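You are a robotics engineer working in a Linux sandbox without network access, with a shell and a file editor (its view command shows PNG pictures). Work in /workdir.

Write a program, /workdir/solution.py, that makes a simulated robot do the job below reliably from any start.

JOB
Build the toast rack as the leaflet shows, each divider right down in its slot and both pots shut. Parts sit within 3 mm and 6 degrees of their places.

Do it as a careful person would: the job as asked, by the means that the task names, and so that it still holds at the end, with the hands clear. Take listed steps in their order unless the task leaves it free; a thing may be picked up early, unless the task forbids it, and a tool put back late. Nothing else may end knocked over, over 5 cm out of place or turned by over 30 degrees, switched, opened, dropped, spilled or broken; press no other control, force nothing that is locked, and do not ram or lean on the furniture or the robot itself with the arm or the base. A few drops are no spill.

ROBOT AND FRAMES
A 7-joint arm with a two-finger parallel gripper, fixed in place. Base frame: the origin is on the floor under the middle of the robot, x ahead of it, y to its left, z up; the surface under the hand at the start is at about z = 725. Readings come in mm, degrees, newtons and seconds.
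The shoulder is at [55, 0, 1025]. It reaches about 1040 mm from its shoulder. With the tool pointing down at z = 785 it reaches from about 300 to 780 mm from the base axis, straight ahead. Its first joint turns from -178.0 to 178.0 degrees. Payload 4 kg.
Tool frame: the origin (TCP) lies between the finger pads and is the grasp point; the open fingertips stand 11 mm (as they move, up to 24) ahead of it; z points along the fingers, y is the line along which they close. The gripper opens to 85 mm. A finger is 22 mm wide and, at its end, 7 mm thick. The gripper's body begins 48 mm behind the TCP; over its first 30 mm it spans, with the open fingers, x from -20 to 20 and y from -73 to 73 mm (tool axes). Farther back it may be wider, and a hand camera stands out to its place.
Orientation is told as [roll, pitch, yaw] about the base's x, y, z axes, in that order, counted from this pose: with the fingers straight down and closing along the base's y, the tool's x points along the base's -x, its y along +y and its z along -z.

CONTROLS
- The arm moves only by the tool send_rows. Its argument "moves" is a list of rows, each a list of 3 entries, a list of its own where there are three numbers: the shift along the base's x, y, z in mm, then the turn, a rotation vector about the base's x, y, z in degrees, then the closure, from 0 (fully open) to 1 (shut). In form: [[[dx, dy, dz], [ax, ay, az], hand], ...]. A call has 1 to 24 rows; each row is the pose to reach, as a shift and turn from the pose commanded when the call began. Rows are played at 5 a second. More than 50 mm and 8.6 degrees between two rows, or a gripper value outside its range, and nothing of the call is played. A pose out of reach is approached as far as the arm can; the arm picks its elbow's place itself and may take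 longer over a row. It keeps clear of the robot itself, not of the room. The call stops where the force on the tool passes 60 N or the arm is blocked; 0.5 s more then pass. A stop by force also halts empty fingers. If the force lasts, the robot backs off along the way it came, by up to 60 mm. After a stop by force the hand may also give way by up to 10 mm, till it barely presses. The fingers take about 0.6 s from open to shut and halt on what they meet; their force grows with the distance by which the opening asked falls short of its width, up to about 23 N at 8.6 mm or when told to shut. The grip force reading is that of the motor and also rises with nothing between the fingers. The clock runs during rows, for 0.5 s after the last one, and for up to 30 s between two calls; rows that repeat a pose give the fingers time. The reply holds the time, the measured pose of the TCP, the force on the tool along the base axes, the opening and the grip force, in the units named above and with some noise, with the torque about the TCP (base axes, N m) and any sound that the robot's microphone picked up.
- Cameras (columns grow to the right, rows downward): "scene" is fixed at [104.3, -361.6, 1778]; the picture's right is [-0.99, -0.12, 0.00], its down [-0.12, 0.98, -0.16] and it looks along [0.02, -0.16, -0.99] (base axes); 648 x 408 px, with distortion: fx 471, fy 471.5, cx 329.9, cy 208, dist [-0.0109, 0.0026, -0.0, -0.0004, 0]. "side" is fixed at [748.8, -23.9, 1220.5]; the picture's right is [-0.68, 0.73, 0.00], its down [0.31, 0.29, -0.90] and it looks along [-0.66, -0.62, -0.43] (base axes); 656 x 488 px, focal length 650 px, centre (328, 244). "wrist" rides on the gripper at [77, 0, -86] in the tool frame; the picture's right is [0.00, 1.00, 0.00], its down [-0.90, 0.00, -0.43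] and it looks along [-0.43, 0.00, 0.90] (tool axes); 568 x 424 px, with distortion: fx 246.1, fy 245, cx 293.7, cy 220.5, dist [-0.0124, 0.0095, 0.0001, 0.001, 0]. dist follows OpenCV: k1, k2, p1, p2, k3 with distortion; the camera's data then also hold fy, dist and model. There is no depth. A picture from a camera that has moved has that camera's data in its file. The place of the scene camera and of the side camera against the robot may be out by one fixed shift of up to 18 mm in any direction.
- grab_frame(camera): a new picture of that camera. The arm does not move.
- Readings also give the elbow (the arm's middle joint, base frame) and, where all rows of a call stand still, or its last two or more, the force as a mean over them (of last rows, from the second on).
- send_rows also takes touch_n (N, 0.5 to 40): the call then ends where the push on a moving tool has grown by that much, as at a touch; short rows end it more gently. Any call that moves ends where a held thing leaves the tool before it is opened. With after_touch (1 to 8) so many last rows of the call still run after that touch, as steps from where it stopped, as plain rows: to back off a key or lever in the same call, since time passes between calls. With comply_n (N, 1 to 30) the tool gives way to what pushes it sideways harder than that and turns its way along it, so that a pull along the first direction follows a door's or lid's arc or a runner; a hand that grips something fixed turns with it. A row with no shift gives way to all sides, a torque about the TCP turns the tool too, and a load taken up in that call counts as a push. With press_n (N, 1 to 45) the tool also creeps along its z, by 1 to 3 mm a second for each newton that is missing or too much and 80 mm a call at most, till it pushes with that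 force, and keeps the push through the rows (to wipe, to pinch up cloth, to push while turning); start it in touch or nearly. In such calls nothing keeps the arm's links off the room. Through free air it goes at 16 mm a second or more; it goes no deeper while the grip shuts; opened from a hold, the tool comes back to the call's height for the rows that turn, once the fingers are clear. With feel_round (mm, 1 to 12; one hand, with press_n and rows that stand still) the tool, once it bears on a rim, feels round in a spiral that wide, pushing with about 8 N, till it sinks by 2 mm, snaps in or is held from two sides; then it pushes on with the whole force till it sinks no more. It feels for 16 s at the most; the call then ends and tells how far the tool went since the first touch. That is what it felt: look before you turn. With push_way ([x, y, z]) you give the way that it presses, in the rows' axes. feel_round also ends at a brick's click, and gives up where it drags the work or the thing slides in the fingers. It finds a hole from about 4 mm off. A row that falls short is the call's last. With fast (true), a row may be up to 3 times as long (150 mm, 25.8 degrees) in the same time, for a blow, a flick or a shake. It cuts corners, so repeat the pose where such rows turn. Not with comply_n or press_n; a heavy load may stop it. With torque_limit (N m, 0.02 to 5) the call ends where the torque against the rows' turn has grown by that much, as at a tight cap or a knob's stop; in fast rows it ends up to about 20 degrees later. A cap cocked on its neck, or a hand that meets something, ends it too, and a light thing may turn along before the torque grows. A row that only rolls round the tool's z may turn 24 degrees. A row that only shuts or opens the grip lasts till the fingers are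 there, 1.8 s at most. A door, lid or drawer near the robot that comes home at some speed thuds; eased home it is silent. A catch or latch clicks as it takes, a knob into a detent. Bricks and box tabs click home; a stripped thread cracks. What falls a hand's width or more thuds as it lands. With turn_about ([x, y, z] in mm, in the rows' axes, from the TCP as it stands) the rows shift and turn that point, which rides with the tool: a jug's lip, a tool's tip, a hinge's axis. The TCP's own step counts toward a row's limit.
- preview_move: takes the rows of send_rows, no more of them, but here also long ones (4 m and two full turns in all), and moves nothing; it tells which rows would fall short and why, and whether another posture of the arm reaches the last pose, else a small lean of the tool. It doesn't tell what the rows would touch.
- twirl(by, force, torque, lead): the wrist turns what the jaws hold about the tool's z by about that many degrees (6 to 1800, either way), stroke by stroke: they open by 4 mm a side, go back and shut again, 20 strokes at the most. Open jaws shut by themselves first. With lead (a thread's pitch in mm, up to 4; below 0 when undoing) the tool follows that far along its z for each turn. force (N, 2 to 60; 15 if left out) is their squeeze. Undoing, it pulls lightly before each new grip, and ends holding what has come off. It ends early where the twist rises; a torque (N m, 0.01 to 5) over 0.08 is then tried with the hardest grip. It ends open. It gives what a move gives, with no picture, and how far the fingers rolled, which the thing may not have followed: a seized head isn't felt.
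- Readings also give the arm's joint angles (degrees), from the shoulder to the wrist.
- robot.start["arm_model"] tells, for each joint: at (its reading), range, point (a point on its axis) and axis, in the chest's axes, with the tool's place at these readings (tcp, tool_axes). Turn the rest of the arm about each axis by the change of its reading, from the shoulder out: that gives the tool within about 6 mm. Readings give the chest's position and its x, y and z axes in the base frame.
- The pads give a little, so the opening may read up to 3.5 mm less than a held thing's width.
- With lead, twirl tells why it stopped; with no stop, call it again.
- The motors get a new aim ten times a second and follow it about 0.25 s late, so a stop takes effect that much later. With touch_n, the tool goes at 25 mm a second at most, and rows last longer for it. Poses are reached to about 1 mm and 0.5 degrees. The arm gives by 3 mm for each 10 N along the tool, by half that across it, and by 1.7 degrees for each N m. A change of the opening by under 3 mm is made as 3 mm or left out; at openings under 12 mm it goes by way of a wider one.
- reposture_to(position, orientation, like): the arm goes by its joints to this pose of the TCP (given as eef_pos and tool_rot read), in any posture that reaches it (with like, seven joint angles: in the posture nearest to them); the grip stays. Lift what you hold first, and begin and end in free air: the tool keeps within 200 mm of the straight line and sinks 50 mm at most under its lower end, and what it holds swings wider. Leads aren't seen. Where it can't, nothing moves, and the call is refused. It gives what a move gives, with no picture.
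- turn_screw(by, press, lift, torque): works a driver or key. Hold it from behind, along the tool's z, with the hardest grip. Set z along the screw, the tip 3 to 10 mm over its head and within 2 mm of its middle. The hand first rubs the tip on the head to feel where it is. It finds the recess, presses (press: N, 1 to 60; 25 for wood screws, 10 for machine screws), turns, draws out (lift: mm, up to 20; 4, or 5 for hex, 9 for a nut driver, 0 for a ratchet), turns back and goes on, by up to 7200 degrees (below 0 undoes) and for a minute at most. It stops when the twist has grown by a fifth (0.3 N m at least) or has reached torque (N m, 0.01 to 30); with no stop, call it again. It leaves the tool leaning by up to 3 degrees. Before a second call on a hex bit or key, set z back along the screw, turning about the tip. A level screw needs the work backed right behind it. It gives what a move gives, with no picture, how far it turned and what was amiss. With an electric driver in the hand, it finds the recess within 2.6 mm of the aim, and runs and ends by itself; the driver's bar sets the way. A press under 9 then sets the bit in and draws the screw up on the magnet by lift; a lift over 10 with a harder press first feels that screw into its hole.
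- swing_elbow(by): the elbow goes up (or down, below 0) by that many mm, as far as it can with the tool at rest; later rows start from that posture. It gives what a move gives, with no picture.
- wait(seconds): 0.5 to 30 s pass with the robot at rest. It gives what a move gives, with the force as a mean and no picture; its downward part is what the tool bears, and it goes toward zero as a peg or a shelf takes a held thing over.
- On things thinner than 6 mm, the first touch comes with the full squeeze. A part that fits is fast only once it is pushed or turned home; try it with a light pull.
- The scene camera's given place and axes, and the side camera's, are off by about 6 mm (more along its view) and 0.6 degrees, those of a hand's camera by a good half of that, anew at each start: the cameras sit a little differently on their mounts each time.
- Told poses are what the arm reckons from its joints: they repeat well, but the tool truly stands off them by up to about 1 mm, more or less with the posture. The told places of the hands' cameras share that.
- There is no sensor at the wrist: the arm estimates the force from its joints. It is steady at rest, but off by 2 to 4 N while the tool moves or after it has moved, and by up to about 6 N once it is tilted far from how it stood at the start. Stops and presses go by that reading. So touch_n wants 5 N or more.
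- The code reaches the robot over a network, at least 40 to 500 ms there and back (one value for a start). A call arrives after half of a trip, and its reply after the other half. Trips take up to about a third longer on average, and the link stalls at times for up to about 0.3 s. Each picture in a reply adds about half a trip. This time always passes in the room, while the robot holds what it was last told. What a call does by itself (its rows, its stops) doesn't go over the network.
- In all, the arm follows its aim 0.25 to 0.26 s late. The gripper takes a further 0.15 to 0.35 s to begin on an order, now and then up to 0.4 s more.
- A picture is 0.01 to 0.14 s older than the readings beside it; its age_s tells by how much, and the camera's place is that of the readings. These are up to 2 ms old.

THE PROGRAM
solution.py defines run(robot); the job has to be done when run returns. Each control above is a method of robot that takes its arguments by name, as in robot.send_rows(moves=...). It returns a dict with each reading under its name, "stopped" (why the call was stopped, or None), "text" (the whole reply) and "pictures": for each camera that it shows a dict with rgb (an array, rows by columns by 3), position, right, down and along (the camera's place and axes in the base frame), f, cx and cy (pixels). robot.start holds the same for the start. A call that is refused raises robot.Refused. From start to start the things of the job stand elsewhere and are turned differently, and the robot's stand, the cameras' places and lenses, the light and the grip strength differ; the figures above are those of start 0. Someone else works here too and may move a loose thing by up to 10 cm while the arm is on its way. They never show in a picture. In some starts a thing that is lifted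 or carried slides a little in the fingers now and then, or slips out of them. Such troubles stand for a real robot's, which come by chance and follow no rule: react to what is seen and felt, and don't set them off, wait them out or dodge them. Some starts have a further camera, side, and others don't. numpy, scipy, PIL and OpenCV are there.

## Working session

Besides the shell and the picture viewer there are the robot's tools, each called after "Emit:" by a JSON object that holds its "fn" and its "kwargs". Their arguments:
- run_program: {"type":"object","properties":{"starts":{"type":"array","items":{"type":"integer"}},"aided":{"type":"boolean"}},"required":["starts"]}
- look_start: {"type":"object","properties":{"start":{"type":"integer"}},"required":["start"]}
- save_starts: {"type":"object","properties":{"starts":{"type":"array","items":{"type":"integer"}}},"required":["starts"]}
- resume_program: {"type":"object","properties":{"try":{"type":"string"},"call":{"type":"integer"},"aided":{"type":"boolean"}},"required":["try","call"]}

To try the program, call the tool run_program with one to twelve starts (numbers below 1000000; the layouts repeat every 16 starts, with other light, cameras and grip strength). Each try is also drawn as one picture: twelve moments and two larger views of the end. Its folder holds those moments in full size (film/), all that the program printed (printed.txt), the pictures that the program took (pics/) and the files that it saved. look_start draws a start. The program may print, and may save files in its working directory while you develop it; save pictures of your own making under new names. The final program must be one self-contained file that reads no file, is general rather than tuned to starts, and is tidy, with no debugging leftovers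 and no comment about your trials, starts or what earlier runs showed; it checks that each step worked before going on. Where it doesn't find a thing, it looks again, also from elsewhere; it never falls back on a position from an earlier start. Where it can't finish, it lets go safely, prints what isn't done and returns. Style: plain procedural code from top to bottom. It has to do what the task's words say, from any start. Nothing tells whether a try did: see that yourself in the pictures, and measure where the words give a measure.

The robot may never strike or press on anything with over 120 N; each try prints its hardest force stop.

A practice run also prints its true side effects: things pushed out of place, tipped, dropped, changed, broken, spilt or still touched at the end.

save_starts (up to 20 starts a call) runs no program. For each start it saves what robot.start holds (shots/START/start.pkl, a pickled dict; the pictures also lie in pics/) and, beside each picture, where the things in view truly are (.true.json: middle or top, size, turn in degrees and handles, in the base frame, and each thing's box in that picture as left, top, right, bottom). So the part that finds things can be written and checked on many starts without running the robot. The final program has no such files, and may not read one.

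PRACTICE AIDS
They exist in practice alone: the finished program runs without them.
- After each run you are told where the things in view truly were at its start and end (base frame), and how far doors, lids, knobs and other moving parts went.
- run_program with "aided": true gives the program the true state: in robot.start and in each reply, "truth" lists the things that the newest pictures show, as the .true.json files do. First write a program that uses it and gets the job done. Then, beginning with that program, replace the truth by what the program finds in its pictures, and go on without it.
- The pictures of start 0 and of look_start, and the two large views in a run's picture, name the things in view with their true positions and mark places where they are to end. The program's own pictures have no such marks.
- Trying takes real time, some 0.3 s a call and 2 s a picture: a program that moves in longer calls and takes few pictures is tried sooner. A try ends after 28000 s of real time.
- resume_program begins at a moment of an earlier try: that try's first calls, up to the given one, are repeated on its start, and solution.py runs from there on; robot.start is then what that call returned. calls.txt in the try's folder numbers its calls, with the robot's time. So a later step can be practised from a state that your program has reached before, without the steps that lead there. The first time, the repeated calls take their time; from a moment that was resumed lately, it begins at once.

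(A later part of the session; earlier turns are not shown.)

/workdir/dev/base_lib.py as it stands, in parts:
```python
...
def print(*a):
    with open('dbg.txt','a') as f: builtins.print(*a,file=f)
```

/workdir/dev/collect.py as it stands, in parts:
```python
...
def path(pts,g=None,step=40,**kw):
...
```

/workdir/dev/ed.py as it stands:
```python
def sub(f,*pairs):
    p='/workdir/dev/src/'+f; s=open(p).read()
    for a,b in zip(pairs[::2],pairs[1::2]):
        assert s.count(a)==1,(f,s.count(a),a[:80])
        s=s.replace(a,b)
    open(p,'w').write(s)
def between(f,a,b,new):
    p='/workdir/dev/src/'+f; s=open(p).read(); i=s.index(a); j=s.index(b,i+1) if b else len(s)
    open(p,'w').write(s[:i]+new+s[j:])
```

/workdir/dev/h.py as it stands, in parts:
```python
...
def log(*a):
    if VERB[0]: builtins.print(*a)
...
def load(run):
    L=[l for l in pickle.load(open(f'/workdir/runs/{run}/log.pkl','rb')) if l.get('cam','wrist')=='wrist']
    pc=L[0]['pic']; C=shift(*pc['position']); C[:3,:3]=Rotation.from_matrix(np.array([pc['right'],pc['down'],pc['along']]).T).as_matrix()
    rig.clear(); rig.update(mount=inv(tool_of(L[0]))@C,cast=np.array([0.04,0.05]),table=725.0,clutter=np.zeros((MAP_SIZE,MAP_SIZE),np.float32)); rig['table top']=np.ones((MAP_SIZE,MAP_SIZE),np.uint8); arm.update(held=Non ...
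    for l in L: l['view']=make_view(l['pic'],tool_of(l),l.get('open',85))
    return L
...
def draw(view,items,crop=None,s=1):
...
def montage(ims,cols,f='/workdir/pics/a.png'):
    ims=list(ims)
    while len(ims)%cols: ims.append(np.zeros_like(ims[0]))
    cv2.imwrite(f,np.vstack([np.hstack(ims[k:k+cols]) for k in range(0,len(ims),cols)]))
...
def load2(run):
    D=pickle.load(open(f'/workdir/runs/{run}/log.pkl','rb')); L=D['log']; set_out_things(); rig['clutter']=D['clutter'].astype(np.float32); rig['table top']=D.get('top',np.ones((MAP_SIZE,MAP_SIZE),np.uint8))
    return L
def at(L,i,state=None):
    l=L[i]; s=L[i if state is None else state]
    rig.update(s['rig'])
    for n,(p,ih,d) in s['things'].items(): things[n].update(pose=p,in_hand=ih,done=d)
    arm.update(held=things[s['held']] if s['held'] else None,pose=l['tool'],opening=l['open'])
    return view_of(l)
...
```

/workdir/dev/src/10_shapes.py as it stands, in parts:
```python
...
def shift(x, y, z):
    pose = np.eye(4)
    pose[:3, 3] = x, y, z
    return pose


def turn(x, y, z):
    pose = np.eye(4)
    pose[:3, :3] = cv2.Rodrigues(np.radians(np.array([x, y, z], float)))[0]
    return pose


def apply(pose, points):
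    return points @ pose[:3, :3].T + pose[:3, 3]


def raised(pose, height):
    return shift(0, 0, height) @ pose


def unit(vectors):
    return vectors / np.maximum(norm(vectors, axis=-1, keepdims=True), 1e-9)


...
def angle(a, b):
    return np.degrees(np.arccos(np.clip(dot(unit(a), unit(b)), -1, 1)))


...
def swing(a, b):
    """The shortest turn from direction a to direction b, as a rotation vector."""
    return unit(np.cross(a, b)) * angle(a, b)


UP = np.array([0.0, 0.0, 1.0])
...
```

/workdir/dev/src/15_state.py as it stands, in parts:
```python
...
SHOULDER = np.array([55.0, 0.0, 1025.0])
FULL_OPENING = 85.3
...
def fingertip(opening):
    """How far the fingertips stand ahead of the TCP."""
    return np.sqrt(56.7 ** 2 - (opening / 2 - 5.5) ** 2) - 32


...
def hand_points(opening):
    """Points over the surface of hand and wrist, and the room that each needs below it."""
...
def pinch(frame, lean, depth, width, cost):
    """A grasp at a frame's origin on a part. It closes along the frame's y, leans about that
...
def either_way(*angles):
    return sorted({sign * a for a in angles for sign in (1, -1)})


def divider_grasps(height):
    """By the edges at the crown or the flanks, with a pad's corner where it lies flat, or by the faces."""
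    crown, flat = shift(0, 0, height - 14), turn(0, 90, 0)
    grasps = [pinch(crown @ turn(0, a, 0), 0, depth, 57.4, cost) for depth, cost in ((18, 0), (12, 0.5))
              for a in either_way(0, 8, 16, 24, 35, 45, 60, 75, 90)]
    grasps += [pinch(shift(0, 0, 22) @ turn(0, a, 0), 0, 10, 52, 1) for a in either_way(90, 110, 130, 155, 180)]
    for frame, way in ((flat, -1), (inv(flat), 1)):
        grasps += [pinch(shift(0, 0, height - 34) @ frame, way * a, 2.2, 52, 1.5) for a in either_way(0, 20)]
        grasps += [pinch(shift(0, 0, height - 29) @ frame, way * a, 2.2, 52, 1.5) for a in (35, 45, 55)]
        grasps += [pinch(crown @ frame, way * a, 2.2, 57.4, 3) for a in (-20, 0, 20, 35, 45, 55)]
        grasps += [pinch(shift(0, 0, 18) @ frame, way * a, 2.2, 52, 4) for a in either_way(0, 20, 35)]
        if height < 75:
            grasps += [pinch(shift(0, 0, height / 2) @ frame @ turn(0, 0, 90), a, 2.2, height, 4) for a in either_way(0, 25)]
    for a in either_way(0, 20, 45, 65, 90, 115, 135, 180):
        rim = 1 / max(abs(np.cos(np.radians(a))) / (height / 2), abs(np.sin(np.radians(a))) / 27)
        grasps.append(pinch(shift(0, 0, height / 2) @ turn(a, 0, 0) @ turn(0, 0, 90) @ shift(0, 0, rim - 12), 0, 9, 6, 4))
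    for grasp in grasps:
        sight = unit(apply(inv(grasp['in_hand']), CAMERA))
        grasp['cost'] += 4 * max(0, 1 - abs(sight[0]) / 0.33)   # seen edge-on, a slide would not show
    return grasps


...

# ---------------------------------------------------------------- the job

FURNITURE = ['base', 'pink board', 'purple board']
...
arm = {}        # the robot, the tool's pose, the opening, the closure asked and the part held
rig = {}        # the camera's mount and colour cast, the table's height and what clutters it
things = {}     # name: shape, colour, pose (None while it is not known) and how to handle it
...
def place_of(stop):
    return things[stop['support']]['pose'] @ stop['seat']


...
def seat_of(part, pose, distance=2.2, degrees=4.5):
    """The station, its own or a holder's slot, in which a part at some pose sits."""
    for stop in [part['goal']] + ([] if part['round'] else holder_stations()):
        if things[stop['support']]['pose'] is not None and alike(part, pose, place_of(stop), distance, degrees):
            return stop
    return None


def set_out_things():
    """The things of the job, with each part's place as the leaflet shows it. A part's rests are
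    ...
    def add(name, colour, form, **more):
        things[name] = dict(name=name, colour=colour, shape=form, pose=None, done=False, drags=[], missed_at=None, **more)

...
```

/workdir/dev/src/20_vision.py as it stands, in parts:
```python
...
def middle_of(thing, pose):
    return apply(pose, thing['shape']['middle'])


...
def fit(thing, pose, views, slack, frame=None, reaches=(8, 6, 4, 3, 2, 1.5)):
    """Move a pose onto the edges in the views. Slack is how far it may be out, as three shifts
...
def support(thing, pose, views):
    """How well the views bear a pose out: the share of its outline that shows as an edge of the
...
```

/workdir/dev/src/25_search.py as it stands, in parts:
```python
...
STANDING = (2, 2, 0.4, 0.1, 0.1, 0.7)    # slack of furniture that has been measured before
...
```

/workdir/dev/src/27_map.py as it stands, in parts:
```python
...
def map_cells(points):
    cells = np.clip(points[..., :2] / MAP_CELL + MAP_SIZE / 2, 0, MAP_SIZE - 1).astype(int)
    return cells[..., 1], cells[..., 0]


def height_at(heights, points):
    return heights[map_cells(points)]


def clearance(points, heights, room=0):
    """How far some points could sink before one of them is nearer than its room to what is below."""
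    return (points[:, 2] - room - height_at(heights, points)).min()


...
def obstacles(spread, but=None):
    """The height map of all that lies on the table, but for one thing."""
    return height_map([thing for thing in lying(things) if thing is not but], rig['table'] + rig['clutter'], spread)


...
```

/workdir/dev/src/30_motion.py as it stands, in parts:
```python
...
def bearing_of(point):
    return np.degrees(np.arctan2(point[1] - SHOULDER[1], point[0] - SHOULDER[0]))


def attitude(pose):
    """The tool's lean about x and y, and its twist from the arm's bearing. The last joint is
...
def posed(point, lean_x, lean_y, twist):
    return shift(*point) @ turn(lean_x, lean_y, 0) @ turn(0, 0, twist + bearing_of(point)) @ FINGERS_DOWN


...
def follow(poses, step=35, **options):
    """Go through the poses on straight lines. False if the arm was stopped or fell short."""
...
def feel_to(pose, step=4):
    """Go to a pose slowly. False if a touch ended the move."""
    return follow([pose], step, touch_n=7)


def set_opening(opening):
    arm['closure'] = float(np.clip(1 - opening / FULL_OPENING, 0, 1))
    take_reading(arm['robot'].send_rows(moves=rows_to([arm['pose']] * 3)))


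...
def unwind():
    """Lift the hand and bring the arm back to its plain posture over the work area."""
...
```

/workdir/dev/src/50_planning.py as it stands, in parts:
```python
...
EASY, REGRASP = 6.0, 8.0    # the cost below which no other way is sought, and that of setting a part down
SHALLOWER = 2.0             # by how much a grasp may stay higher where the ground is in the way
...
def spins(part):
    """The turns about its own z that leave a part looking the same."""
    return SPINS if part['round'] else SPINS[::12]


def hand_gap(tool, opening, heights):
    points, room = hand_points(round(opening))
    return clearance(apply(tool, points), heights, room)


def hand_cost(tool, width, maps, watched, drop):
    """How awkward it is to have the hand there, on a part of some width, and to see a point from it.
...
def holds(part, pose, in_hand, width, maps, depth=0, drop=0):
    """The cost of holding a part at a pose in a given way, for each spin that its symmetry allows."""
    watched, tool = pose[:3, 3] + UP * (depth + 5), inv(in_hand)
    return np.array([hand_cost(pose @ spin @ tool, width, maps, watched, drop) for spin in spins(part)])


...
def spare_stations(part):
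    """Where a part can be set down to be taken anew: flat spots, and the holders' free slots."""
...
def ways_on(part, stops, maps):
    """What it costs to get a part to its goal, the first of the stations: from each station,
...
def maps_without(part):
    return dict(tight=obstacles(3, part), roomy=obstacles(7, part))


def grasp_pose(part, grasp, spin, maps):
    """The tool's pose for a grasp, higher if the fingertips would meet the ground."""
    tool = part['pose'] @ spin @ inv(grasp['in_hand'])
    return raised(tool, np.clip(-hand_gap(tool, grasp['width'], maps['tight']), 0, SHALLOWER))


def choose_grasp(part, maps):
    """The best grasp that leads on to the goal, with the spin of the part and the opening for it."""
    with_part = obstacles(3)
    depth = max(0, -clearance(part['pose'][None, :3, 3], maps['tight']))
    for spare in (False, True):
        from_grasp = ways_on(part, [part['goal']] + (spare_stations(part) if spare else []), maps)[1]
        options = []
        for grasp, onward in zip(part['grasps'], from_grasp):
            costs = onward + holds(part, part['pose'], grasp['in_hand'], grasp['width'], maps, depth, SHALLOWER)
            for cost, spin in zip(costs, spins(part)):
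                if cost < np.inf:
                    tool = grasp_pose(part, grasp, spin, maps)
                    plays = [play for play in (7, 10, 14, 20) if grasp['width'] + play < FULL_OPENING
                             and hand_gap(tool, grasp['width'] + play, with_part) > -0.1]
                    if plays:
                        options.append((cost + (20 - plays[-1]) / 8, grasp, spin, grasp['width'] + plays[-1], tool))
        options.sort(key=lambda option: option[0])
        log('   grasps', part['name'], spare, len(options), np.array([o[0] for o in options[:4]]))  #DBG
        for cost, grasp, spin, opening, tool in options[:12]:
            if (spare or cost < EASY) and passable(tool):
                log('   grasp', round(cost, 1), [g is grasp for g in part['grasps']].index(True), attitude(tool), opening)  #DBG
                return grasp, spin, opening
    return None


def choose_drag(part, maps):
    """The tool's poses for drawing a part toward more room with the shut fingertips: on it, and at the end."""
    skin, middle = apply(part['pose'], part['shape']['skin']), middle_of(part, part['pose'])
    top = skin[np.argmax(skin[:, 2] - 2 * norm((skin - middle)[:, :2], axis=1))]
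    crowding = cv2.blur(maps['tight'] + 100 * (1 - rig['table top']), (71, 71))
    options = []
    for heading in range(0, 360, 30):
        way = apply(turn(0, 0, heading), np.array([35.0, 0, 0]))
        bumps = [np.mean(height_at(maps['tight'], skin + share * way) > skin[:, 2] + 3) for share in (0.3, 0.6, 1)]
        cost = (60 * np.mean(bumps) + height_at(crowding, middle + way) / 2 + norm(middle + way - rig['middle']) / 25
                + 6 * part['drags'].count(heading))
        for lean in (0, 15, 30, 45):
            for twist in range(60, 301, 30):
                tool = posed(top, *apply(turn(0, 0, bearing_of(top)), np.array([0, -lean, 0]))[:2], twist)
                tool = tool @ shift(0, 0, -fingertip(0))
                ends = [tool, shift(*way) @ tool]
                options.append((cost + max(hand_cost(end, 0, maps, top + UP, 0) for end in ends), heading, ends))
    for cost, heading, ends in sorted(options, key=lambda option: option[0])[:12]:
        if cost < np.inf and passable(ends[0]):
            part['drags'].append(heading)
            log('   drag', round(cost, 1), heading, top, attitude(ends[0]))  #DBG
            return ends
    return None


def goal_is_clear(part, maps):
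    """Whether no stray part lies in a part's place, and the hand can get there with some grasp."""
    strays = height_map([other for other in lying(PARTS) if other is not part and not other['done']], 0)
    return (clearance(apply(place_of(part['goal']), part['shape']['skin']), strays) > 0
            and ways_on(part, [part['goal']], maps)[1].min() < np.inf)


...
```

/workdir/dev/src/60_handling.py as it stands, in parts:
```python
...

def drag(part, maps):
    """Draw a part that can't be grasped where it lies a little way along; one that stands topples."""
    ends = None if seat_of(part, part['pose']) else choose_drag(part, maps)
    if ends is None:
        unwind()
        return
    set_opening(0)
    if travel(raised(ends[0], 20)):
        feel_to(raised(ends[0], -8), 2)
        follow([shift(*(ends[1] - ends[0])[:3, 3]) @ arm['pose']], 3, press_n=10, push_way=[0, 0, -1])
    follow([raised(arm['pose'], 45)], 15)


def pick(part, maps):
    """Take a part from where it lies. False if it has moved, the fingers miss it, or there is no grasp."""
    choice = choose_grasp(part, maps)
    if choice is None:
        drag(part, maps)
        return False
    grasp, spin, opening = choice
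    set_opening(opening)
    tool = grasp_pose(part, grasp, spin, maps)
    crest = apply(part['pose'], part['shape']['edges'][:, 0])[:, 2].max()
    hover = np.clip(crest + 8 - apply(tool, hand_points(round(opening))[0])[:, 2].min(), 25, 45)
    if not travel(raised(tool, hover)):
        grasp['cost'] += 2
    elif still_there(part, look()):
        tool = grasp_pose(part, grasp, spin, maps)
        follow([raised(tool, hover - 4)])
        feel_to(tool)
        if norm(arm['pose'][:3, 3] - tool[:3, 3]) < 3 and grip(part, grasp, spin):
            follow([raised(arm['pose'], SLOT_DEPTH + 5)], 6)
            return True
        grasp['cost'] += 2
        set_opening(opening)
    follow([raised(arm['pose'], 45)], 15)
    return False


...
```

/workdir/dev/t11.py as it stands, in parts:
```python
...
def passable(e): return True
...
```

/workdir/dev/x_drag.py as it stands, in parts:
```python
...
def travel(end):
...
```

```bash
cd /workdir/dev && export OMP_NUM_THREADS=1 OPENBLAS_NUM_THREADS=1 && cp -r src src_016 && python - <<'E'
from ed import *
sub('10_shapes.py' if 'def divider_grasps' in open('src/10_shapes.py').read() else '15_state.py',
"2.2, 52, 4) for a in either_way(0, 20, 35)]","2.2, 52, 4) for a in either_way(0, 20, 35, 50)]",
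'''            grasps += [pinch(shift(0, 0, height / 2) @ frame @ turn(0, 0, 90), a, 2.2, height, 4) for a in either_way(0, 25)]
''','''            lengthwise = shift(0, 0, height / 2) @ frame @ turn(0, 0, 90)
            grasps += [pinch(lengthwise, a, 2.2, height, 4) for a in either_way(0, 20, 35, 50)]
''',
'''# ---------------------------------------------------------------- the job
''','''def askew(grasps):
    """Grasps turned off their true lines. They only serve to carry a part out of an awkward spot."""
    return [dict(in_hand=turn(*skew) @ grasp['in_hand'], width=grasp['width'] + norm(skew) / 2.5, cost=norm(skew) / 5)
            for grasp in grasps for skew in SKEWS]


# ---------------------------------------------------------------- the job
''',
"def divider_grasps","SKEWS = [(0, 0, 0)] + [skew for a in either_way(14, 28) for skew in ((a, 0, 0), (0, 0, a))]\n\n\ndef divider_grasps")
between('50_planning.py','def choose_grasp','def choose_drag','''def choose_grasp(part, grasps, onward_costs, maps, limit):
    """The cheapest of some grasps that the arm can get to, with the spin of the part and the opening for it."""
    with_part, options = obstacles(3), []
    depth = max(0, -clearance(part['pose'][None, :3, 3], maps['tight']))
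    for grasp, onward in zip(grasps, onward_costs):
        costs = onward + holds(part, part['pose'], grasp['in_hand'], grasp['width'], maps, depth, SHALLOWER)
        for cost, spin in zip(costs, spins(part)):
            if cost < limit:
                tool = grasp_pose(part, grasp, spin, maps)
                plays = [play for play in (7, 10, 14, 20) if grasp['width'] + play < FULL_OPENING
                         and hand_gap(tool, grasp['width'] + play, with_part) > -0.1]
                if plays:
                    options.append((cost + (20 - plays[-1]) / 8, grasp, spin, grasp['width'] + plays[-1], tool))
    options.sort(key=lambda option: option[0])
    log('   grasps', part['name'], len(grasps), limit, len(options), np.array([o[0] for o in options[:4]]))  #DBG
    for cost, grasp, spin, opening, tool in options[:12]:
        if cost < limit and passable(tool):
            log('   grasp', round(cost, 1), [g is grasp for g in grasps].index(True), attitude(tool), opening)  #DBG
            return grasp, spin, opening
    return None


def plan_grasp(part, maps):
    """A grasp that leads straight to the goal or, failing that, by way of spare stations."""
    return (choose_grasp(part, part['grasps'], ways_on(part, [part['goal']], maps)[1], maps, EASY)
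            or choose_grasp(part, part['grasps'], ways_on(part, [part['goal']] + spare_stations(part), maps)[1], maps, np.inf))


''')
E
cat > t12.py <<'E'
from h import *
from scipy.optimize import linprog
import h
h.passable=lambda e: True
rng=np.random.default_rng(int(sys.argv[1])); N=int(sys.argv[2]); import os
runs=[os.path.basename(d) for g in ('013','014','016') for d in sorted(glob.glob('/workdir/runs/'+g+'*'))]
S=[]
for run in runs:
    L=load2(run); seen=set(); cl=rig['clutter'].astype(np.uint16)
    for l in L:
        if l['held'] and l['held'] not in seen and not things[l['held']]['round']: seen.add(l['held']); S.append((run,{k:l[k] for k in ('rig','things','held')},cl))
res=[]; bad=[]; set_out_things()
for _ in range(N):
    run,l,cl=S[rng.integers(len(S))]; rig.update(l['rig']); rig['clutter']=cl.astype(np.float32); arm['held']=None
    for n,(p,ih,d) in l['things'].items(): things[n].update(pose=p,done=d)
    p=things[l['held']]; a,b=p['pose'][:3,3],place_of(p['goal'])[:3,3]; H=obstacles(1,p); edge=rng.random()<0.25
    for k in range(80):
        c=a+(b-a)*rng.random()**2+rng.normal(size=3)*55; R=turn(0,0,rng.random()*360)@(turn(88,0,0) if edge else turn(0,90,0))@shift(*-p['shape']['middle'])
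        P=apply(R,p['shape']['skin'][::4]); hh=height_at(H,P+[c[0],c[1],0])
        r=linprog([0,0,1],A_ub=-np.c_[P[:,:2],np.ones(len(P))],b_ub=-(hh-P[:,2]),bounds=[(None,None)]*3)
        if edge:
            z=(hh-P[:,2]).max()
            if z<rig['table']+55: r.x=np.array([0,0,z]); break
        elif r.success and np.hypot(*r.x[:2])<0.6 and r.x[2]<rig['table']+40: break
    p['pose']=shift(c[0],c[1],r.x[2])@turn(*swing(UP,np.array([-r.x[0],-r.x[1],1])))@R
    maps=maps_without(p); t0=time.time()
    ch=choose_grasp(p,p['grasps'],np.zeros(len(p['grasps'])),maps,np.inf); k=0
    if ch is None:
        G=askew(p['grasps']); t0=time.time(); ch=choose_grasp(p,G,[g['cost'] for g in G],maps,np.inf); k=1 if ch else 2
        print(k,run,p['name'],edge,round(norm(c[:2]-SHOULDER[:2])),round(r.x[2]-725),ch and ch[0]['cost'],round(time.time()-t0,1),flush=True)
    res.append(k)
    if k==2: bad.append((run,l,cl,p['pose']))
print(np.bincount(res)); pickle.dump(bad,open(f'bad{sys.argv[1]}.pkl','wb'))
E
(timeout 550 python t12.py 1 300 > /tmp/a.txt 2>&1 & timeout 550 python t12.py 2 300 > /tmp/b.txt 2>&1; wait); cat /tmp/a.txt /tmp/b.txt | sort | cut -c1-100
```

```text
1 013_start0 handle False 640 31 2.8 0.2
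1 013_start1 handle False 644 37 5.6 0.2
1 013_start1 handle False 705 38 2.8 0.1
1 013_start1 left tall divider True 650 35 2.8 0.1
1 013_start1 left tall divider True 722 35 2.8 0.1
1 013_start1 right tall divider False 548 26 5.6 0.2
1 013_start1 right tall divider False 590 22 2.8 0.2
1 013_start2 handle False 794 21 5.6 0.1
1 013_start4 right tall divider False 660 18 2.8 0.1
1 014_start0 handle False 695 37 2.8 0.2
1 014_start10 handle False 613 18 2.8 0.1
1 014_start10 left tall divider False 675 25 5.6 0.2
1 014_start10 left tall divider False 799 14 2.8 0.1
1 014_start10 right tall divider False 683 17 2.8 0.1
1 014_start13 left tall divider True 700 34 2.8 0.1
1 014_start8 handle False 550 19 2.8 0.2
1 014_start8 handle False 702 20 5.6 0.1
1 014_start8 left tall divider False 494 16 2.8 0.2
1 016_start13 left tall divider False 725 8 2.8 0.1
1 016_start15 left tall divider True 705 50 2.8 0.1
1 016_start15 right tall divider False 631 16 2.8 0.2
1 016_start3 left medium divider False 752 13 2.8 0.1
1 016_start3 left tall divider False 698 13 5.6 0.1
1 016_start5 left tall divider False 648 27 5.6 0.1
2 013_start2 handle True 712 51 None 0.1
2 013_start4 left medium divider False 702 23 None 0.1
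2 013_start4 left medium divider True 768 28 None 0.1
2 013_start5 handle False 647 24 None 0.2
2 014_start13 handle False 696 18 None 0.1
2 014_start13 left medium divider False 682 8 None 0.2
2 014_start13 left tall divider False 693 23 None 0.1
2 014_start13 right tall divider False 586 3 None 0.2
2 014_start3 handle False 691 24 None 0.1
2 014_start3 left medium divider False 589 14 None 0.2
2 014_start7 left tall divider False 605 8 None 0.1
2 014_start7 left tall divider False 614 4 None 0.2
2 014_start9 right tall divider False 564 24 None 0.1
2 016_start13 left tall divider False 643 26 None 0.1
2 016_start14 left tall divider False 671 10 None 0.1
2 016_start15 left tall divider False 728 22 None 0.1
2 016_start15 right tall divider False 744 9 None 0.1
2 016_start2 handle True 783 37 None 0.1
2 016_start3 handle False 686 24 None 0.1
2 016_start3 left tall divider False 665 2 None 0.2
2 016_start3 left tall divider False 751 2 None 0.1
2 016_start3 right tall divider False 658 24 None 0.2
2 016_start3 right tall divider False 725 9 None 0.1
[275  12  13]
[278  12  10]
```

```bash
cd /workdir/dev && export OMP_NUM_THREADS=1 OPENBLAS_NUM_THREADS=1 && cat > t11.py <<'E'
from h import *
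set_out_things(); ims=[]
for run,l,cl,pose in sum([pickle.load(open(f'bad{k}.pkl','rb')) for k in (1,2)],[])[:24]:
    rig.update(l['rig']); rig['clutter']=cl.astype(np.float32); arm['held']=None
    for n,(p,ih,d) in l['things'].items(): things[n].update(pose=p,done=d)
    p=things[l['held']]; p['pose']=pose; H=obstacles(1,p)-rig['table']
    im=cv2.applyColorMap(np.clip(H*2.5+10,0,255).astype(np.uint8),cv2.COLORMAP_TURBO)
    c=map_cells(middle_of(p,pose)); im=cv2.resize(im[c[0]-60:c[0]+60,c[1]-60:c[1]+60],None,fx=2.3,fy=2.3,interpolation=cv2.INTER_NEAREST)
    for q in apply(pose,p['shape']['edges'][:,0]): cv2.circle(im,tuple(((q[:2]-middle_of(p,pose)[:2])/2*2.3+138).astype(int).tolist()),1,(255,255,255),-1)
    d=unit(SHOULDER[:2]-pose[:2,3])*120+138; cv2.line(im,(138,138),tuple(d.astype(int).tolist()),(0,0,0),1)
    cv2.putText(im,f"{norm(SHOULDER[:2]-middle_of(p,pose)[:2]):.0f} z{middle_of(p,pose)[2]-rig['table']:.0f} t{angle(pose[:3,0]*np.sign(pose[2,0]),UP):.0f}",(3,15),0,.5,(255,255,255)); ims.append(im)
montage(ims,6)
E
python t11.py
```

```text
(no output)
```

View /workdir/pics/a.png

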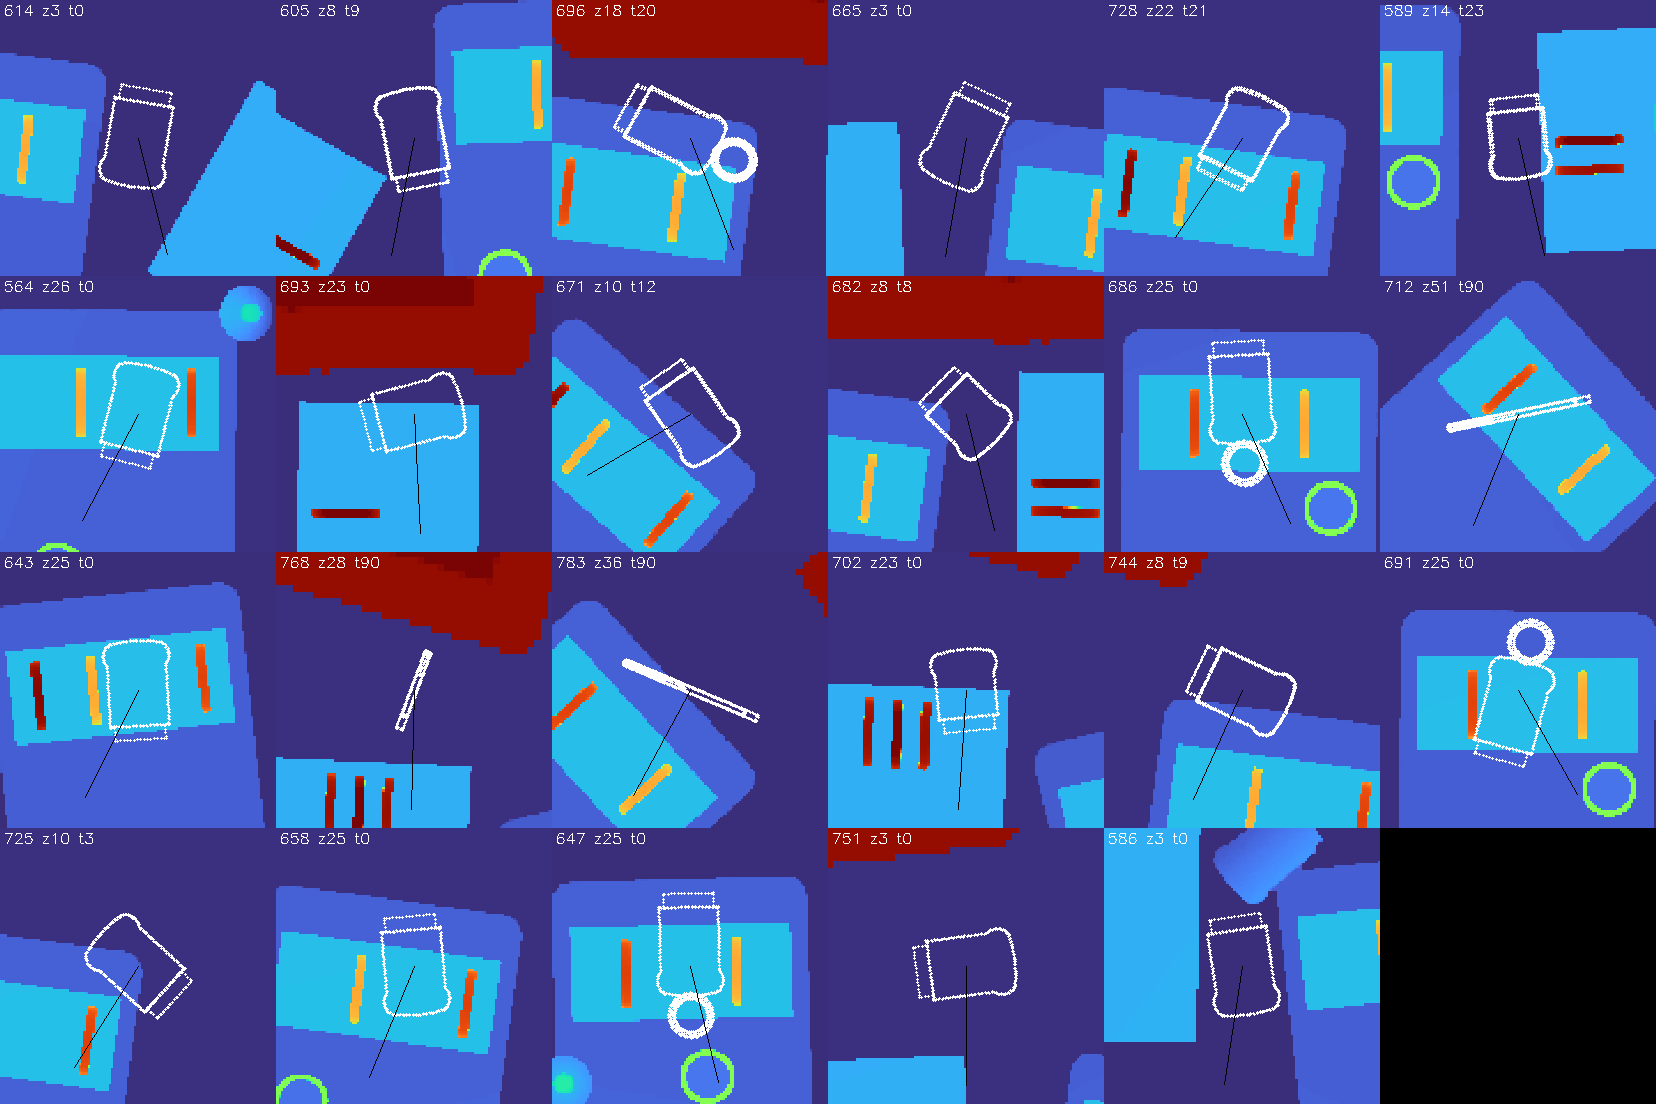

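```bash
cd /workdir/dev && export OMP_NUM_THREADS=1 OPENBLAS_NUM_THREADS=1 && cp src_016/50_planning.py src/ && python - <<'E'
from ed import *
f='10_shapes.py' if 'def divider_grasps' in open('src/10_shapes.py').read() else '15_state.py'
between(f,'def askew','# ---------------------------------------------------------------- the job','')
sub(f,"SKEWS = [(0, 0, 0)] + [skew for a in either_way(14, 28) for skew in ((a, 0, 0), (0, 0, a))]\n\n\n","")
sub('15_state.py','drags=[]','pushes=[]')
between('50_planning.py','def choose_drag','def goal_is_clear','''def push_poses(contact, way, maps, with_part):
    """The least awkward first and last pose of the shut hand for pushing at a point, and their cost."""
    options = [(np.inf, None)]
    for lean in (0, 12, 24, 36):
        for twist in range(60, 301, 30):
            tool = posed(contact, *apply(turn(0, 0, bearing_of(contact)), np.array([0, -lean, 0]))[:2], twist)
            tool = tool @ shift(0, 0, -fingertip(0))
            tool = raised(tool, contact[2] - 8 - apply(tool, hand_points(0)[0])[:, 2].min())
            path = [shift(*way * share) @ tool for share in np.linspace(-0.55, 0.75, 6)]
            lift = max([-hand_gap(path[0], 0, with_part)] + [-hand_gap(pose, 0, maps['tight']) for pose in path]) + 1.5
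            if lift < 5.5 and tool[:3, 2] @ unit(way) < 0.15:
                ends = [raised(pose, max(lift, 0)) for pose in path[::5]]
                options.append((max(hand_cost(end, 0, maps, contact + UP, 0) for end in ends), ends))
    return min(options, key=lambda option: option[0])


def choose_push(part, maps):
    """The tool's first and last pose for pushing a part to where it is easier to grasp."""
    skin, middle = apply(part['pose'], part['shape']['skin']), middle_of(part, part['pose'])
    with_part, options = obstacles(3), []
    for heading in range(0, 360, 30):
        way, (ahead, aside, _) = apply(turn(0, 0, heading), np.array([40, 0, 0])), apply(turn(0, 0, -heading), skin - middle).T
        for side in (-0.75, 0, 0.75):
            contact = skin[np.argmin(ahead + 2 * abs(aside - side * aside.max()))].copy()
            contact[2] = skin[norm((skin - contact)[:, :2], axis=1) < 7, 2].max()
            lever = (contact - middle) * [1, 1, 0]
            move = shift(*contact + way) @ turn(*np.degrees(np.cross(lever, way) / (1000 + lever @ lever))) @ shift(*-contact)
            moved = apply(move, skin)
            barred = np.mean((height_at(maps['tight'], moved) > moved[:, 2] + 4) | (height_at(rig['table top'], moved) == 0))
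            cost, ends = push_poses(contact, way, maps, with_part)
            if cost < np.inf and barred < 0.25:
                ease = min(holds(part, move @ part['pose'], grasp['in_hand'], grasp['width'], maps, 0, SHALLOWER).min()
                           for grasp in part['grasps'])
                options.append((cost + 40 * barred + min(ease, 8) + norm(moved.mean(0) - rig['middle']) / 30
                                + 4 * part['pushes'].count(heading), heading, ends))
    for cost, heading, ends in sorted(options, key=lambda option: option[0])[:12]:
        if passable(ends[0]):
            part['pushes'].append(heading)
            log('   push', round(cost, 1), heading, ends[0][:3, 3], attitude(ends[0]))  #DBG
            return ends
    return None


''')
between('60_handling.py','def drag','def pick','''def push(part, maps):
    """Push a part that can't be grasped where it lies a little way along; one that stands topples."""
    ends = None if seat_of(part, part['pose']) else choose_push(part, maps)
    if ends is None:
        unwind()
        return
    set_opening(0)
    if travel(raised(ends[0], 25)) and feel_to(ends[0]):
        follow([ends[1]], 4, touch_n=10)
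    follow([raised(arm['pose'], 45)], 15)


''')
sub('60_handling.py','        drag(part, maps)','        push(part, maps)')
E
cat > t12.py <<'E'
from h import *
from scipy.optimize import linprog
import h
h.passable=lambda e: True
rng=np.random.default_rng(int(sys.argv[1])); N=int(sys.argv[2]); import os
runs=[os.path.basename(d) for g in ('013','014','016') for d in sorted(glob.glob('/workdir/runs/'+g+'*'))]
S=[]
for run in runs:
    L=load2(run); seen=set(); cl=rig['clutter'].astype(np.uint16)
    for l in L:
        if l['held'] and l['held'] not in seen and not things[l['held']]['round']: seen.add(l['held']); S.append((run,{k:l[k] for k in ('rig','things','held')},cl))
res=[]; bad=[]; set_out_things()
def lay(p,c,yaw,edge,H):
    R=turn(0,0,yaw)@(turn(88,0,0) if edge else turn(0,90,0))@shift(*-p['shape']['middle'])
    P=apply(R,p['shape']['skin'][::4]); hh=height_at(H,P+[c[0],c[1],0])
    if edge:
        z=(hh-P[:,2]).max(); return shift(c[0],c[1],z)@R if z<rig['table']+55 else None
    r=linprog([0,0,1],A_ub=-np.c_[P[:,:2],np.ones(len(P))],b_ub=-(hh-P[:,2]),bounds=[(None,None)]*3)
    if r.success and np.hypot(*r.x[:2])<0.6 and r.x[2]<rig['table']+40: return shift(c[0],c[1],r.x[2])@turn(*swing(UP,np.array([-r.x[0],-r.x[1],1])))@R
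def graspable(p,maps):
    wp=obstacles(3)
    for g in p['grasps']:
        for c,sp in zip(holds(p,p['pose'],g['in_hand'],g['width'],maps,0,SHALLOWER),spins(p)):
            if c<np.inf and any(g['width']+pl<FULL_OPENING and hand_gap(grasp_pose(p,g,sp,maps),g['width']+pl,wp)>-0.1 for pl in (7,10,14,20)): return True
for _ in range(N):
    run,l,cl=S[rng.integers(len(S))]; rig.update(l['rig']); rig['clutter']=cl.astype(np.float32); arm['held']=None
    for n,(p,ih,d) in l['things'].items(): things[n].update(pose=p,done=d,pushes=[])
    p=things[l['held']]; a,b=p['pose'][:3,3],place_of(p['goal'])[:3,3]; H=obstacles(1,p); edge=rng.random()<0.25; q=None
    while q is None:
        c=a+(b-a)*rng.random()**2+rng.normal(size=3)*55; yaw=rng.random()*360; q=lay(p,c,yaw,edge,H)
    p['pose']=q; maps=maps_without(p); k=0; t0=time.time(); why=''
    while not graspable(p,maps):
        k+=1
        ends=choose_push(p,maps) if k<7 else None
        if ends is None: why='nopush' if k<7 else 'many'; k=9; bad.append((run,l,cl,p['pose'])); break
        way=unit((ends[1]-ends[0])[:3,3])*40; mid=middle_of(p,p['pose']); ct=apply(ends[0],np.array([0,0,fingertip(0)]))+way*.55; lev=(ct-mid)*[1,1,0]
        th=np.degrees(np.cross(lev,way)[2]/(1000+lev@lev))
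        if edge: yaw+=90; edge=False; th=0
        for s in (1,.75,.5,.25,0):
            c=apply(shift(*ct+way*s)@turn(0,0,th*s)@shift(*-ct),mid); q=lay(p,c,yaw+th*s,False,H)
            if q is not None: yaw+=th*s; p['pose']=q; break
    if k: print(k,why,run,p['name'],round(norm(c[:2]-SHOULDER[:2])),p['pushes'],round(time.time()-t0,1),flush=True)
    res.append(k)
print(np.bincount(res)); pickle.dump(bad,open(f'bad{sys.argv[1]}.pkl','wb'))
E
(timeout 550 python t12.py 1 300 > /tmp/a.txt 2>&1 & timeout 550 python t12.py 2 300 > /tmp/b.txt 2>&1; wait); cat /tmp/a.txt /tmp/b.txt | sort | cut -c1-100 | grep -v "^1 "
```

```text
2  013_start2 handle 705 [30, 60] 5.4
2  014_start13 left tall divider 677 [150, 0] 4.0
2  014_start3 left medium divider 596 [120, 270] 4.0
2  014_start7 left tall divider 603 [90, 270] 5.0
2  016_start15 left tall divider 709 [180, 210] 4.8
2  016_start15 right tall divider 713 [150, 180] 4.4
2  016_start3 left tall divider 645 [150, 120] 5.0
3  013_start1 handle 723 [60, 90, 300] 7.6
4  014_start13 left tall divider 700 [150, 180, 270, 210] 8.4
5  013_start1 left tall divider 705 [150, 180, 0, 210, 210] 10.5
9 many 016_start15 left tall divider 724 [0, 240, 60, 240, 210, 180] 11.4
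9 many 016_start2 handle 751 [90, 240, 0, 60, 120, 210] 12.4
9 nopush 013_start2 handle 794 [] 1.9
9 nopush 014_start8 left tall divider 494 [] 2.3
9 nopush 016_start14 left tall divider 671 [] 2.0
[275  16   4   1   1   1   0   0   0   2]
[278  16   3   0   0   0   0   0   0   3]
```

```bash
cd /workdir/dev && for r in 013 014 015 016; do python sm.py $r | tr ' ' '\n' | grep -E '^L-?[0-9]' | sed 's/L//' | awk -v r=$r '{n++; if($1>3)a++; if($1<-2.5)b++} END{print r,n,a,b}'; done; f(){ grep -E "^\[($2)\]" /workdir/runs/016_start$1/dbg.txt | grep -E "grasp |grip |confirm|lowered|place|home" | cut -c1-200; echo; }; f 12 "3[6-9]|4[0-6]"; f 14 "3[4-9]"; f 13 "4[6-9]"
```

```text
013 74 6 
014 174 83 4
015 48  2
016 110 17 4
[36]    home 0.88 32 38 <[0.4 0.2 0. ] t0:0> <[1.1 0.1 0. ] t2:0>
[36]    grasp 0.2 7 [  0.6   8.  237.7] 77.4
[37]    confirm pink board [ 0.6 -0.1  0. ] [ 0. -0. -0.] 0.8 <[-0.7 -0.2  0.1] t0:0>
[37]    confirm right tall divider [0.5 0.1 0. ] [ 0. -0.  0.] 0.75 <[-1.7  0.1 -0.6] t0:0>
[37]    place 0.1 base [25.  36.5  8.5] [0. 0. 1.] [  2.2   7.8 253.1]
[38]    grip 0.71 0.71 54 53 [-0.   0.1 -0. ] [-0.2 -0.6  0.1] | [-0.3  0.2  0.3] [-0.2 -0.4  0.1] <[-1.3 -0.2 -0.5] t1:0> <[-1.5 -0.2 -0.8] t0:0>
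[38]    confirm base [-0.7 -0.6 -0.1] [ 0.   0.  -0.3] 0.75 <[-0.6 -0.2  0.2] t0:0>
[39]    grip 0.71 0.77 63 60 [-0.1  0.1  0.1] [-0.2 -0.3  0. ] | [0.8 0.3 2.7] [-0.  -1.9  0.2] <[-1.1 -0.  -0.1] t0:1> <[-1.4  0.  -2.7] t1:1>
[39]    confirm base [-0.3 -0.1 -0.1] [-0.   0.  -0.1] 0.72 <[-0.8 -0.3  0.1] t0:0>
[39]    lowered 8.4 [-0.7  0.2] 57.2
[39]    place 0.1 base [25.  36.5  8.5] [0. 0. 1.] [  2.4   7.5 252.8]
[40]    grip 0.73 0.71 52 50 [-0.   0.1 -0. ] [-0.2 -0.6  0.1] | [-0.3  0.2  0.3] [-0.2 -0.5  0.2] <[-0.9  0.3  0.4] t0:0> <[-1.2  0.3  0.1] t0:0>
[40]    confirm base [ 0.3  0.1 -0.1] [-0.  0. -0.] 0.76 <[-0.6 -0.3  0.1] t0:0>
[41]    grip 0.66 0.66 61 61 [-0.1  0.1  0. ] [-0.2 -0.4  0.1] | [-0.5  0.2  0.6] [-0.2 -0.1  0.1] <[-1.7  0.6 -0.3] t0:1> <[-2.1  0.7 -0.8] t1:1>
[41]    confirm base [-0.3  0.1  0.1] [-0.   0.  -0.1] 0.68 <[-0.8 -0.1  0.1] t0:0>
[42]    grip 0.69 0.67 61 59 [-0.1  0.2  0. ] [-0.2 -0.3  0. ] | [-0.5  0.2  0.6] [-0.2 -0.1 -0. ] <[-1.9 -0.5  0.5] t0:0> <[-2.3 -0.4 -0. ] t0:0>
[42]    confirm base [ 0.  -0.4  0.1] [-0.  0.  0.] 0.69 <[-0.9 -0.5  0.2] t0:0>
[42]    lowered -0.2 [0.  0.4] 57.2
[43]    home 0.85 41 36 <[-1.1  0.  -0.1] t0:0> <[-1.5  0.2 -1.2] t0:0>
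[43]    grasp 0.5 7 [ -0.6   8.  302.1] 77.4
[44]    confirm purple board [-0.6 -0.2  0.1] [ 0. -0. -0.] 0.86 <[ 0.3 -0.4  0.1] t0:0>
[44]    confirm left medium divider [ 0.4 -0.   0.1] [ 0.  -0.2 -0. ] 0.63 <[-0.2 -0.6 -0. ] t0:0>
[44]    place 1.1 base [-50.   36.5   8.5] [0. 0. 1.] [-2.1 -7.5 79.8]
[45]    grip 0.77 0.78 69 69 [-0.3  0.3 -0.3] [-0.1 -0.6 -0.4] | [-0.4  0.3 -0.2] [-0.1 -0.7 -0.4] <[0.9 0.5 0.9] t0:1> <[1.1 0.5 0.8] t0:1>
[45]    confirm base [ 1.5  1.2 -0.2] [-0.  -0.   0.4] 0.79 <[ 0.9  0.2 -0. ] t0:0>
[46]    grip 0.82 0.83 89 90 [-0.4  0.3 -0.3] [-0.2 -0.4 -0.3] | [-0.5  0.3 -0.2] [-0.2 -0.3 -0.5] <[1.5 0.3 0.4] t0:1> <[1.6 0.3 0.3] t1:1>
[46]    confirm base [ 0.3 -0.3  0. ] [-0. -0.  0.] 0.78 <[ 1.1 -0.1  0. ] t0:0>

[34]    home 0.85 35 37 <[-0.2  0.3  0.1] t0:0> <[-0.3  0.5  0.1] t1:0>
[34]    grasp 1.6 9 [  5.3  -6.  245.7] 77.4
[35]    confirm pink board [ 1.3 -0.2 -0.2] [ 0.  -0.   0.1] 0.77 <[-1.3 -0.6  0.1] t0:0>
[35]    confirm left tall divider [ 0.3  0.2 -0.1] [-0.2  0.2 -0. ] 0.75 <[-1.  -0.6 -0.7] t0:0>
[35]    place 1.6 base [-25.   36.5   8.5] [0. 0. 1.] [ -7.3  -3.  160.8]
[36]    grip 0.83 0.84 86 86 [0.  0.  0.2] [-0.  -0.5  0.1] | [-0.4  0.1  0.6] [ 0.  -0.3  0.2] <[-0.8  0.6 -0.1] t0:1> <[-0.9  0.8 -0.6] t0:1>
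[36]    confirm base [-0.1  0.2 -0.1] [-0.  0.  0.] 0.71 <[-0.8 -0.4  0.5] t0:0>
[37]    grip 0.74 0.73 27 27 [0.1 0.1 0.1] [-0.1 -0.5  0. ] | [ 0.7  0.1 -1. ] [-0.2 -3.9 -0.2] <[-1.2  0.1  0.3] t0:1> <[-1.8  1.4  1.5] t4:1>
[37]    confirm base [ 0.  -0.1 -0.3] [ 0.  0. -0.] 0.71 <[-0.9 -0.5  0.2] t0:0>
[37]    lowered 9.3 [-0.5  0.1] 57.1
[37]    place 1.6 base [-25.   36.5   8.5] [0. 0. 1.] [ -7.7  -3.3 160.8]
[38]    grip 0.82 0.82 86 85 [0.  0.  0.1] [ 0.  -0.6  0.1] | [-0.3  0.1  0.5] [ 0.1 -0.5  0.1] <[-0.4  0.4 -0.4] t0:1> <[-0.4  0.6 -0.7] t0:1>
[38]    confirm base [ 0.   0.1 -0.1] [-0.  -0.   0.1] 0.71 <[-0.8 -0.5  0.1] t0:0>
[39]    grip 0.76 0.77 28 28 [0.  0.1 0.1] [ 0.1 -0.5 -0.2] | [-0.1  0.1  0.2] [-0.  -0.9 -0.3] <[-0.5  0.7 -0.3] t0:1> <[-0.7  1.1 -0.5] t0:1>
[39]    confirm base [ 0.  -0.3  0.1] [-0.   0.  -0.1] 0.71 <[-1.1 -0.6  0.2] t0:0>
[39]    lowered -0.5 [-0.1 -0. ] 57.1

[46]    confirm purple board [-1.3 -0.2  0.2] [-0.   0.  -0.1] 0.9 <[ 0.2 -0.4  0.6] t0:0>
[46]    confirm left medium divider [-0.3 -0.2  0. ] [ 0.  -0.  -0.1] 0.82 <[ 0.4 -0.1  0.3] t0:0>
[46]    place 1.8 base [-50.   36.5   8.5] [0. 0. 1.] [ -8.   -0.1 185.5]
[47]    grip 0.86 0.87 69 70 [-0.   0.1 -0.2] [-0.1 -0.2  0.1] | [ 0.3  0.1 -0.7] [-0.1 -0.4  0.1] <[-0.4  1.3  0.7] t0:0> <[-0.4  1.1  1.2] t0:0>
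[47]    confirm base [ 0.4  0.5 -0.2] [ 0.  -0.   0.3] 0.74 <[-0.6  0.9  0.5] t0:0>
[48]    grip 0.88 0.88 76 76 [-0.   0.1 -0.2] [-0.1 -0.  -0. ] | [ 0.2  0.1 -0.6] [-0.  -0.2  0. ] <[-0.2  0.8  0.7] t1:1> <[-0.3  0.6  1. ] t0:1>
[48]    confirm base [ 0.7  0.3 -0. ] [ 0.  -0.   0.1] 0.6 <[-0.9  1.6  0.5] t0:0>
[49]    grip 0.85 0.86 70 71 [-0.   0.1 -0.3] [-0.1 -0.3  0. ] | [ 0.4  0.1 -0.8] [-0.2 -0.5  0. ] <[-0.4  0.8  0.2] t0:0> <[-0.4  0.5  0.8] t0:0>
[49]    confirm base [ 0.7 -0.3  0. ] [ 0.  -0.  -0.2] 0.6 <[-0.6  2.3  0.5] t0:0>
[49]    lowered -6.0 [ 0.  -1.1] 57.2
```

```bash
cd /workdir/dev && export OMP_NUM_THREADS=1 OPENBLAS_NUM_THREADS=1 && cat > t17.py <<'E'
from h import *
L=load2('016_start13'); ims=[]
for i in (48,49):
    v=at(L,i,i+1 if i<49 else 49); b=things['base']; p1=fit(b,b['pose'],[v],STANDING,reaches=(6,4,3,2,1.5)); p0=L[9]['things']['base'][0]
    print(support(b,p0,[v]),support(b,p1,[v]),(inv(p0)@p1)[:3,3])
    ims+=[draw(v,[(b,p)],s=2)[100:600,100:1000] for p in (p0,p1)]
montage(ims,2)
E
python t17.py; grep -E "^\[(49|5[0-9])\]" /workdir/runs/016_start13/dbg.txt | grep -E "lowered|halt|home|base" | cut -c1-150
```

```text
(np.float64(0.5531674730173776), np.float64(13.928061253360672)) (np.float64(0.5975129840715706), np.float64(18.770044856954573)) [ 1.94  0.84 -0.14]
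(np.float64(0.5921065872738379), np.float64(19.044266866905527)) (np.float64(0.6040947704820209), np.float64(20.226353311734844)) [ 2.36  0.48 -0.13]
[49]    confirm base [ 0.7 -0.3  0. ] [ 0.  -0.  -0.2] 0.6 <[-0.6  2.3  0.5] t0:0>
[49]    lowered -6.0 [ 0.  -1.1] 57.2
[50]    home 0.91 49 50 <[-0.3  0.3  0.6] t0:0> <[-0.4  0.3  0.3] t0:0>
[51]    place 1.6 base [50.  36.5  8.5] [0. 0. 1.] [ -7.9  -0.1 186.8]
[52]    confirm base [-1.7 -0.1  0.1] [-0.   0.  -0.2] 0.88 <[-0.5  0.6  0.6] t0:0>
[53]    confirm base [ 0.4 -0.2 -0. ] [-0.   0.  -0.1] 0.81 <[-0.2  1.   0.5] t0:0>
[53]    halt 483.4 stopped in row 13: the force on the tool changed by as much  [0.  0.2 9.4] [-0.5, -0.3, -0.4] 
[53]    lowered -0.6 [0.  0.2] 57.2
[54]    home 0.89 30 30 <[-0.4  0.5  0.8] t0:0> <[-0.3  0.9 -0.1] t0:0>
[55]    place 1.8 base [-75.   36.5   8.5] [0. 0. 1.] [  0.    0.  185.3]
[56]    confirm base [-0.4 -0.1  0. ] [ 0.  -0.   0.1] 0.7 <[-0.1  0.6  0.6] t0:0>
[57]    confirm base [0.4 0.  0.1] [-0.  -0.  -0.2] 0.54 <[-0.2  1.   0.7] t0:0>
[58]    confirm base [-0.4  0.  -0.1] [0. 0. 0.] 0.56 <[-0.2  0.7  0.6] t0:0>
[58]    halt 526.5 stopped in row 12: the force on the tool changed by as much  [-0.2  0.2  7. ] [0.3, 1.2, 0.1] 
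[58]    lowered -3.0 [-0.2  0.2] 57.2
[59]    home 0.88 43 43 <[-0.9 -0.   0.3] t0:0> <[-1.  -0.1  0.5] t0:0>
```

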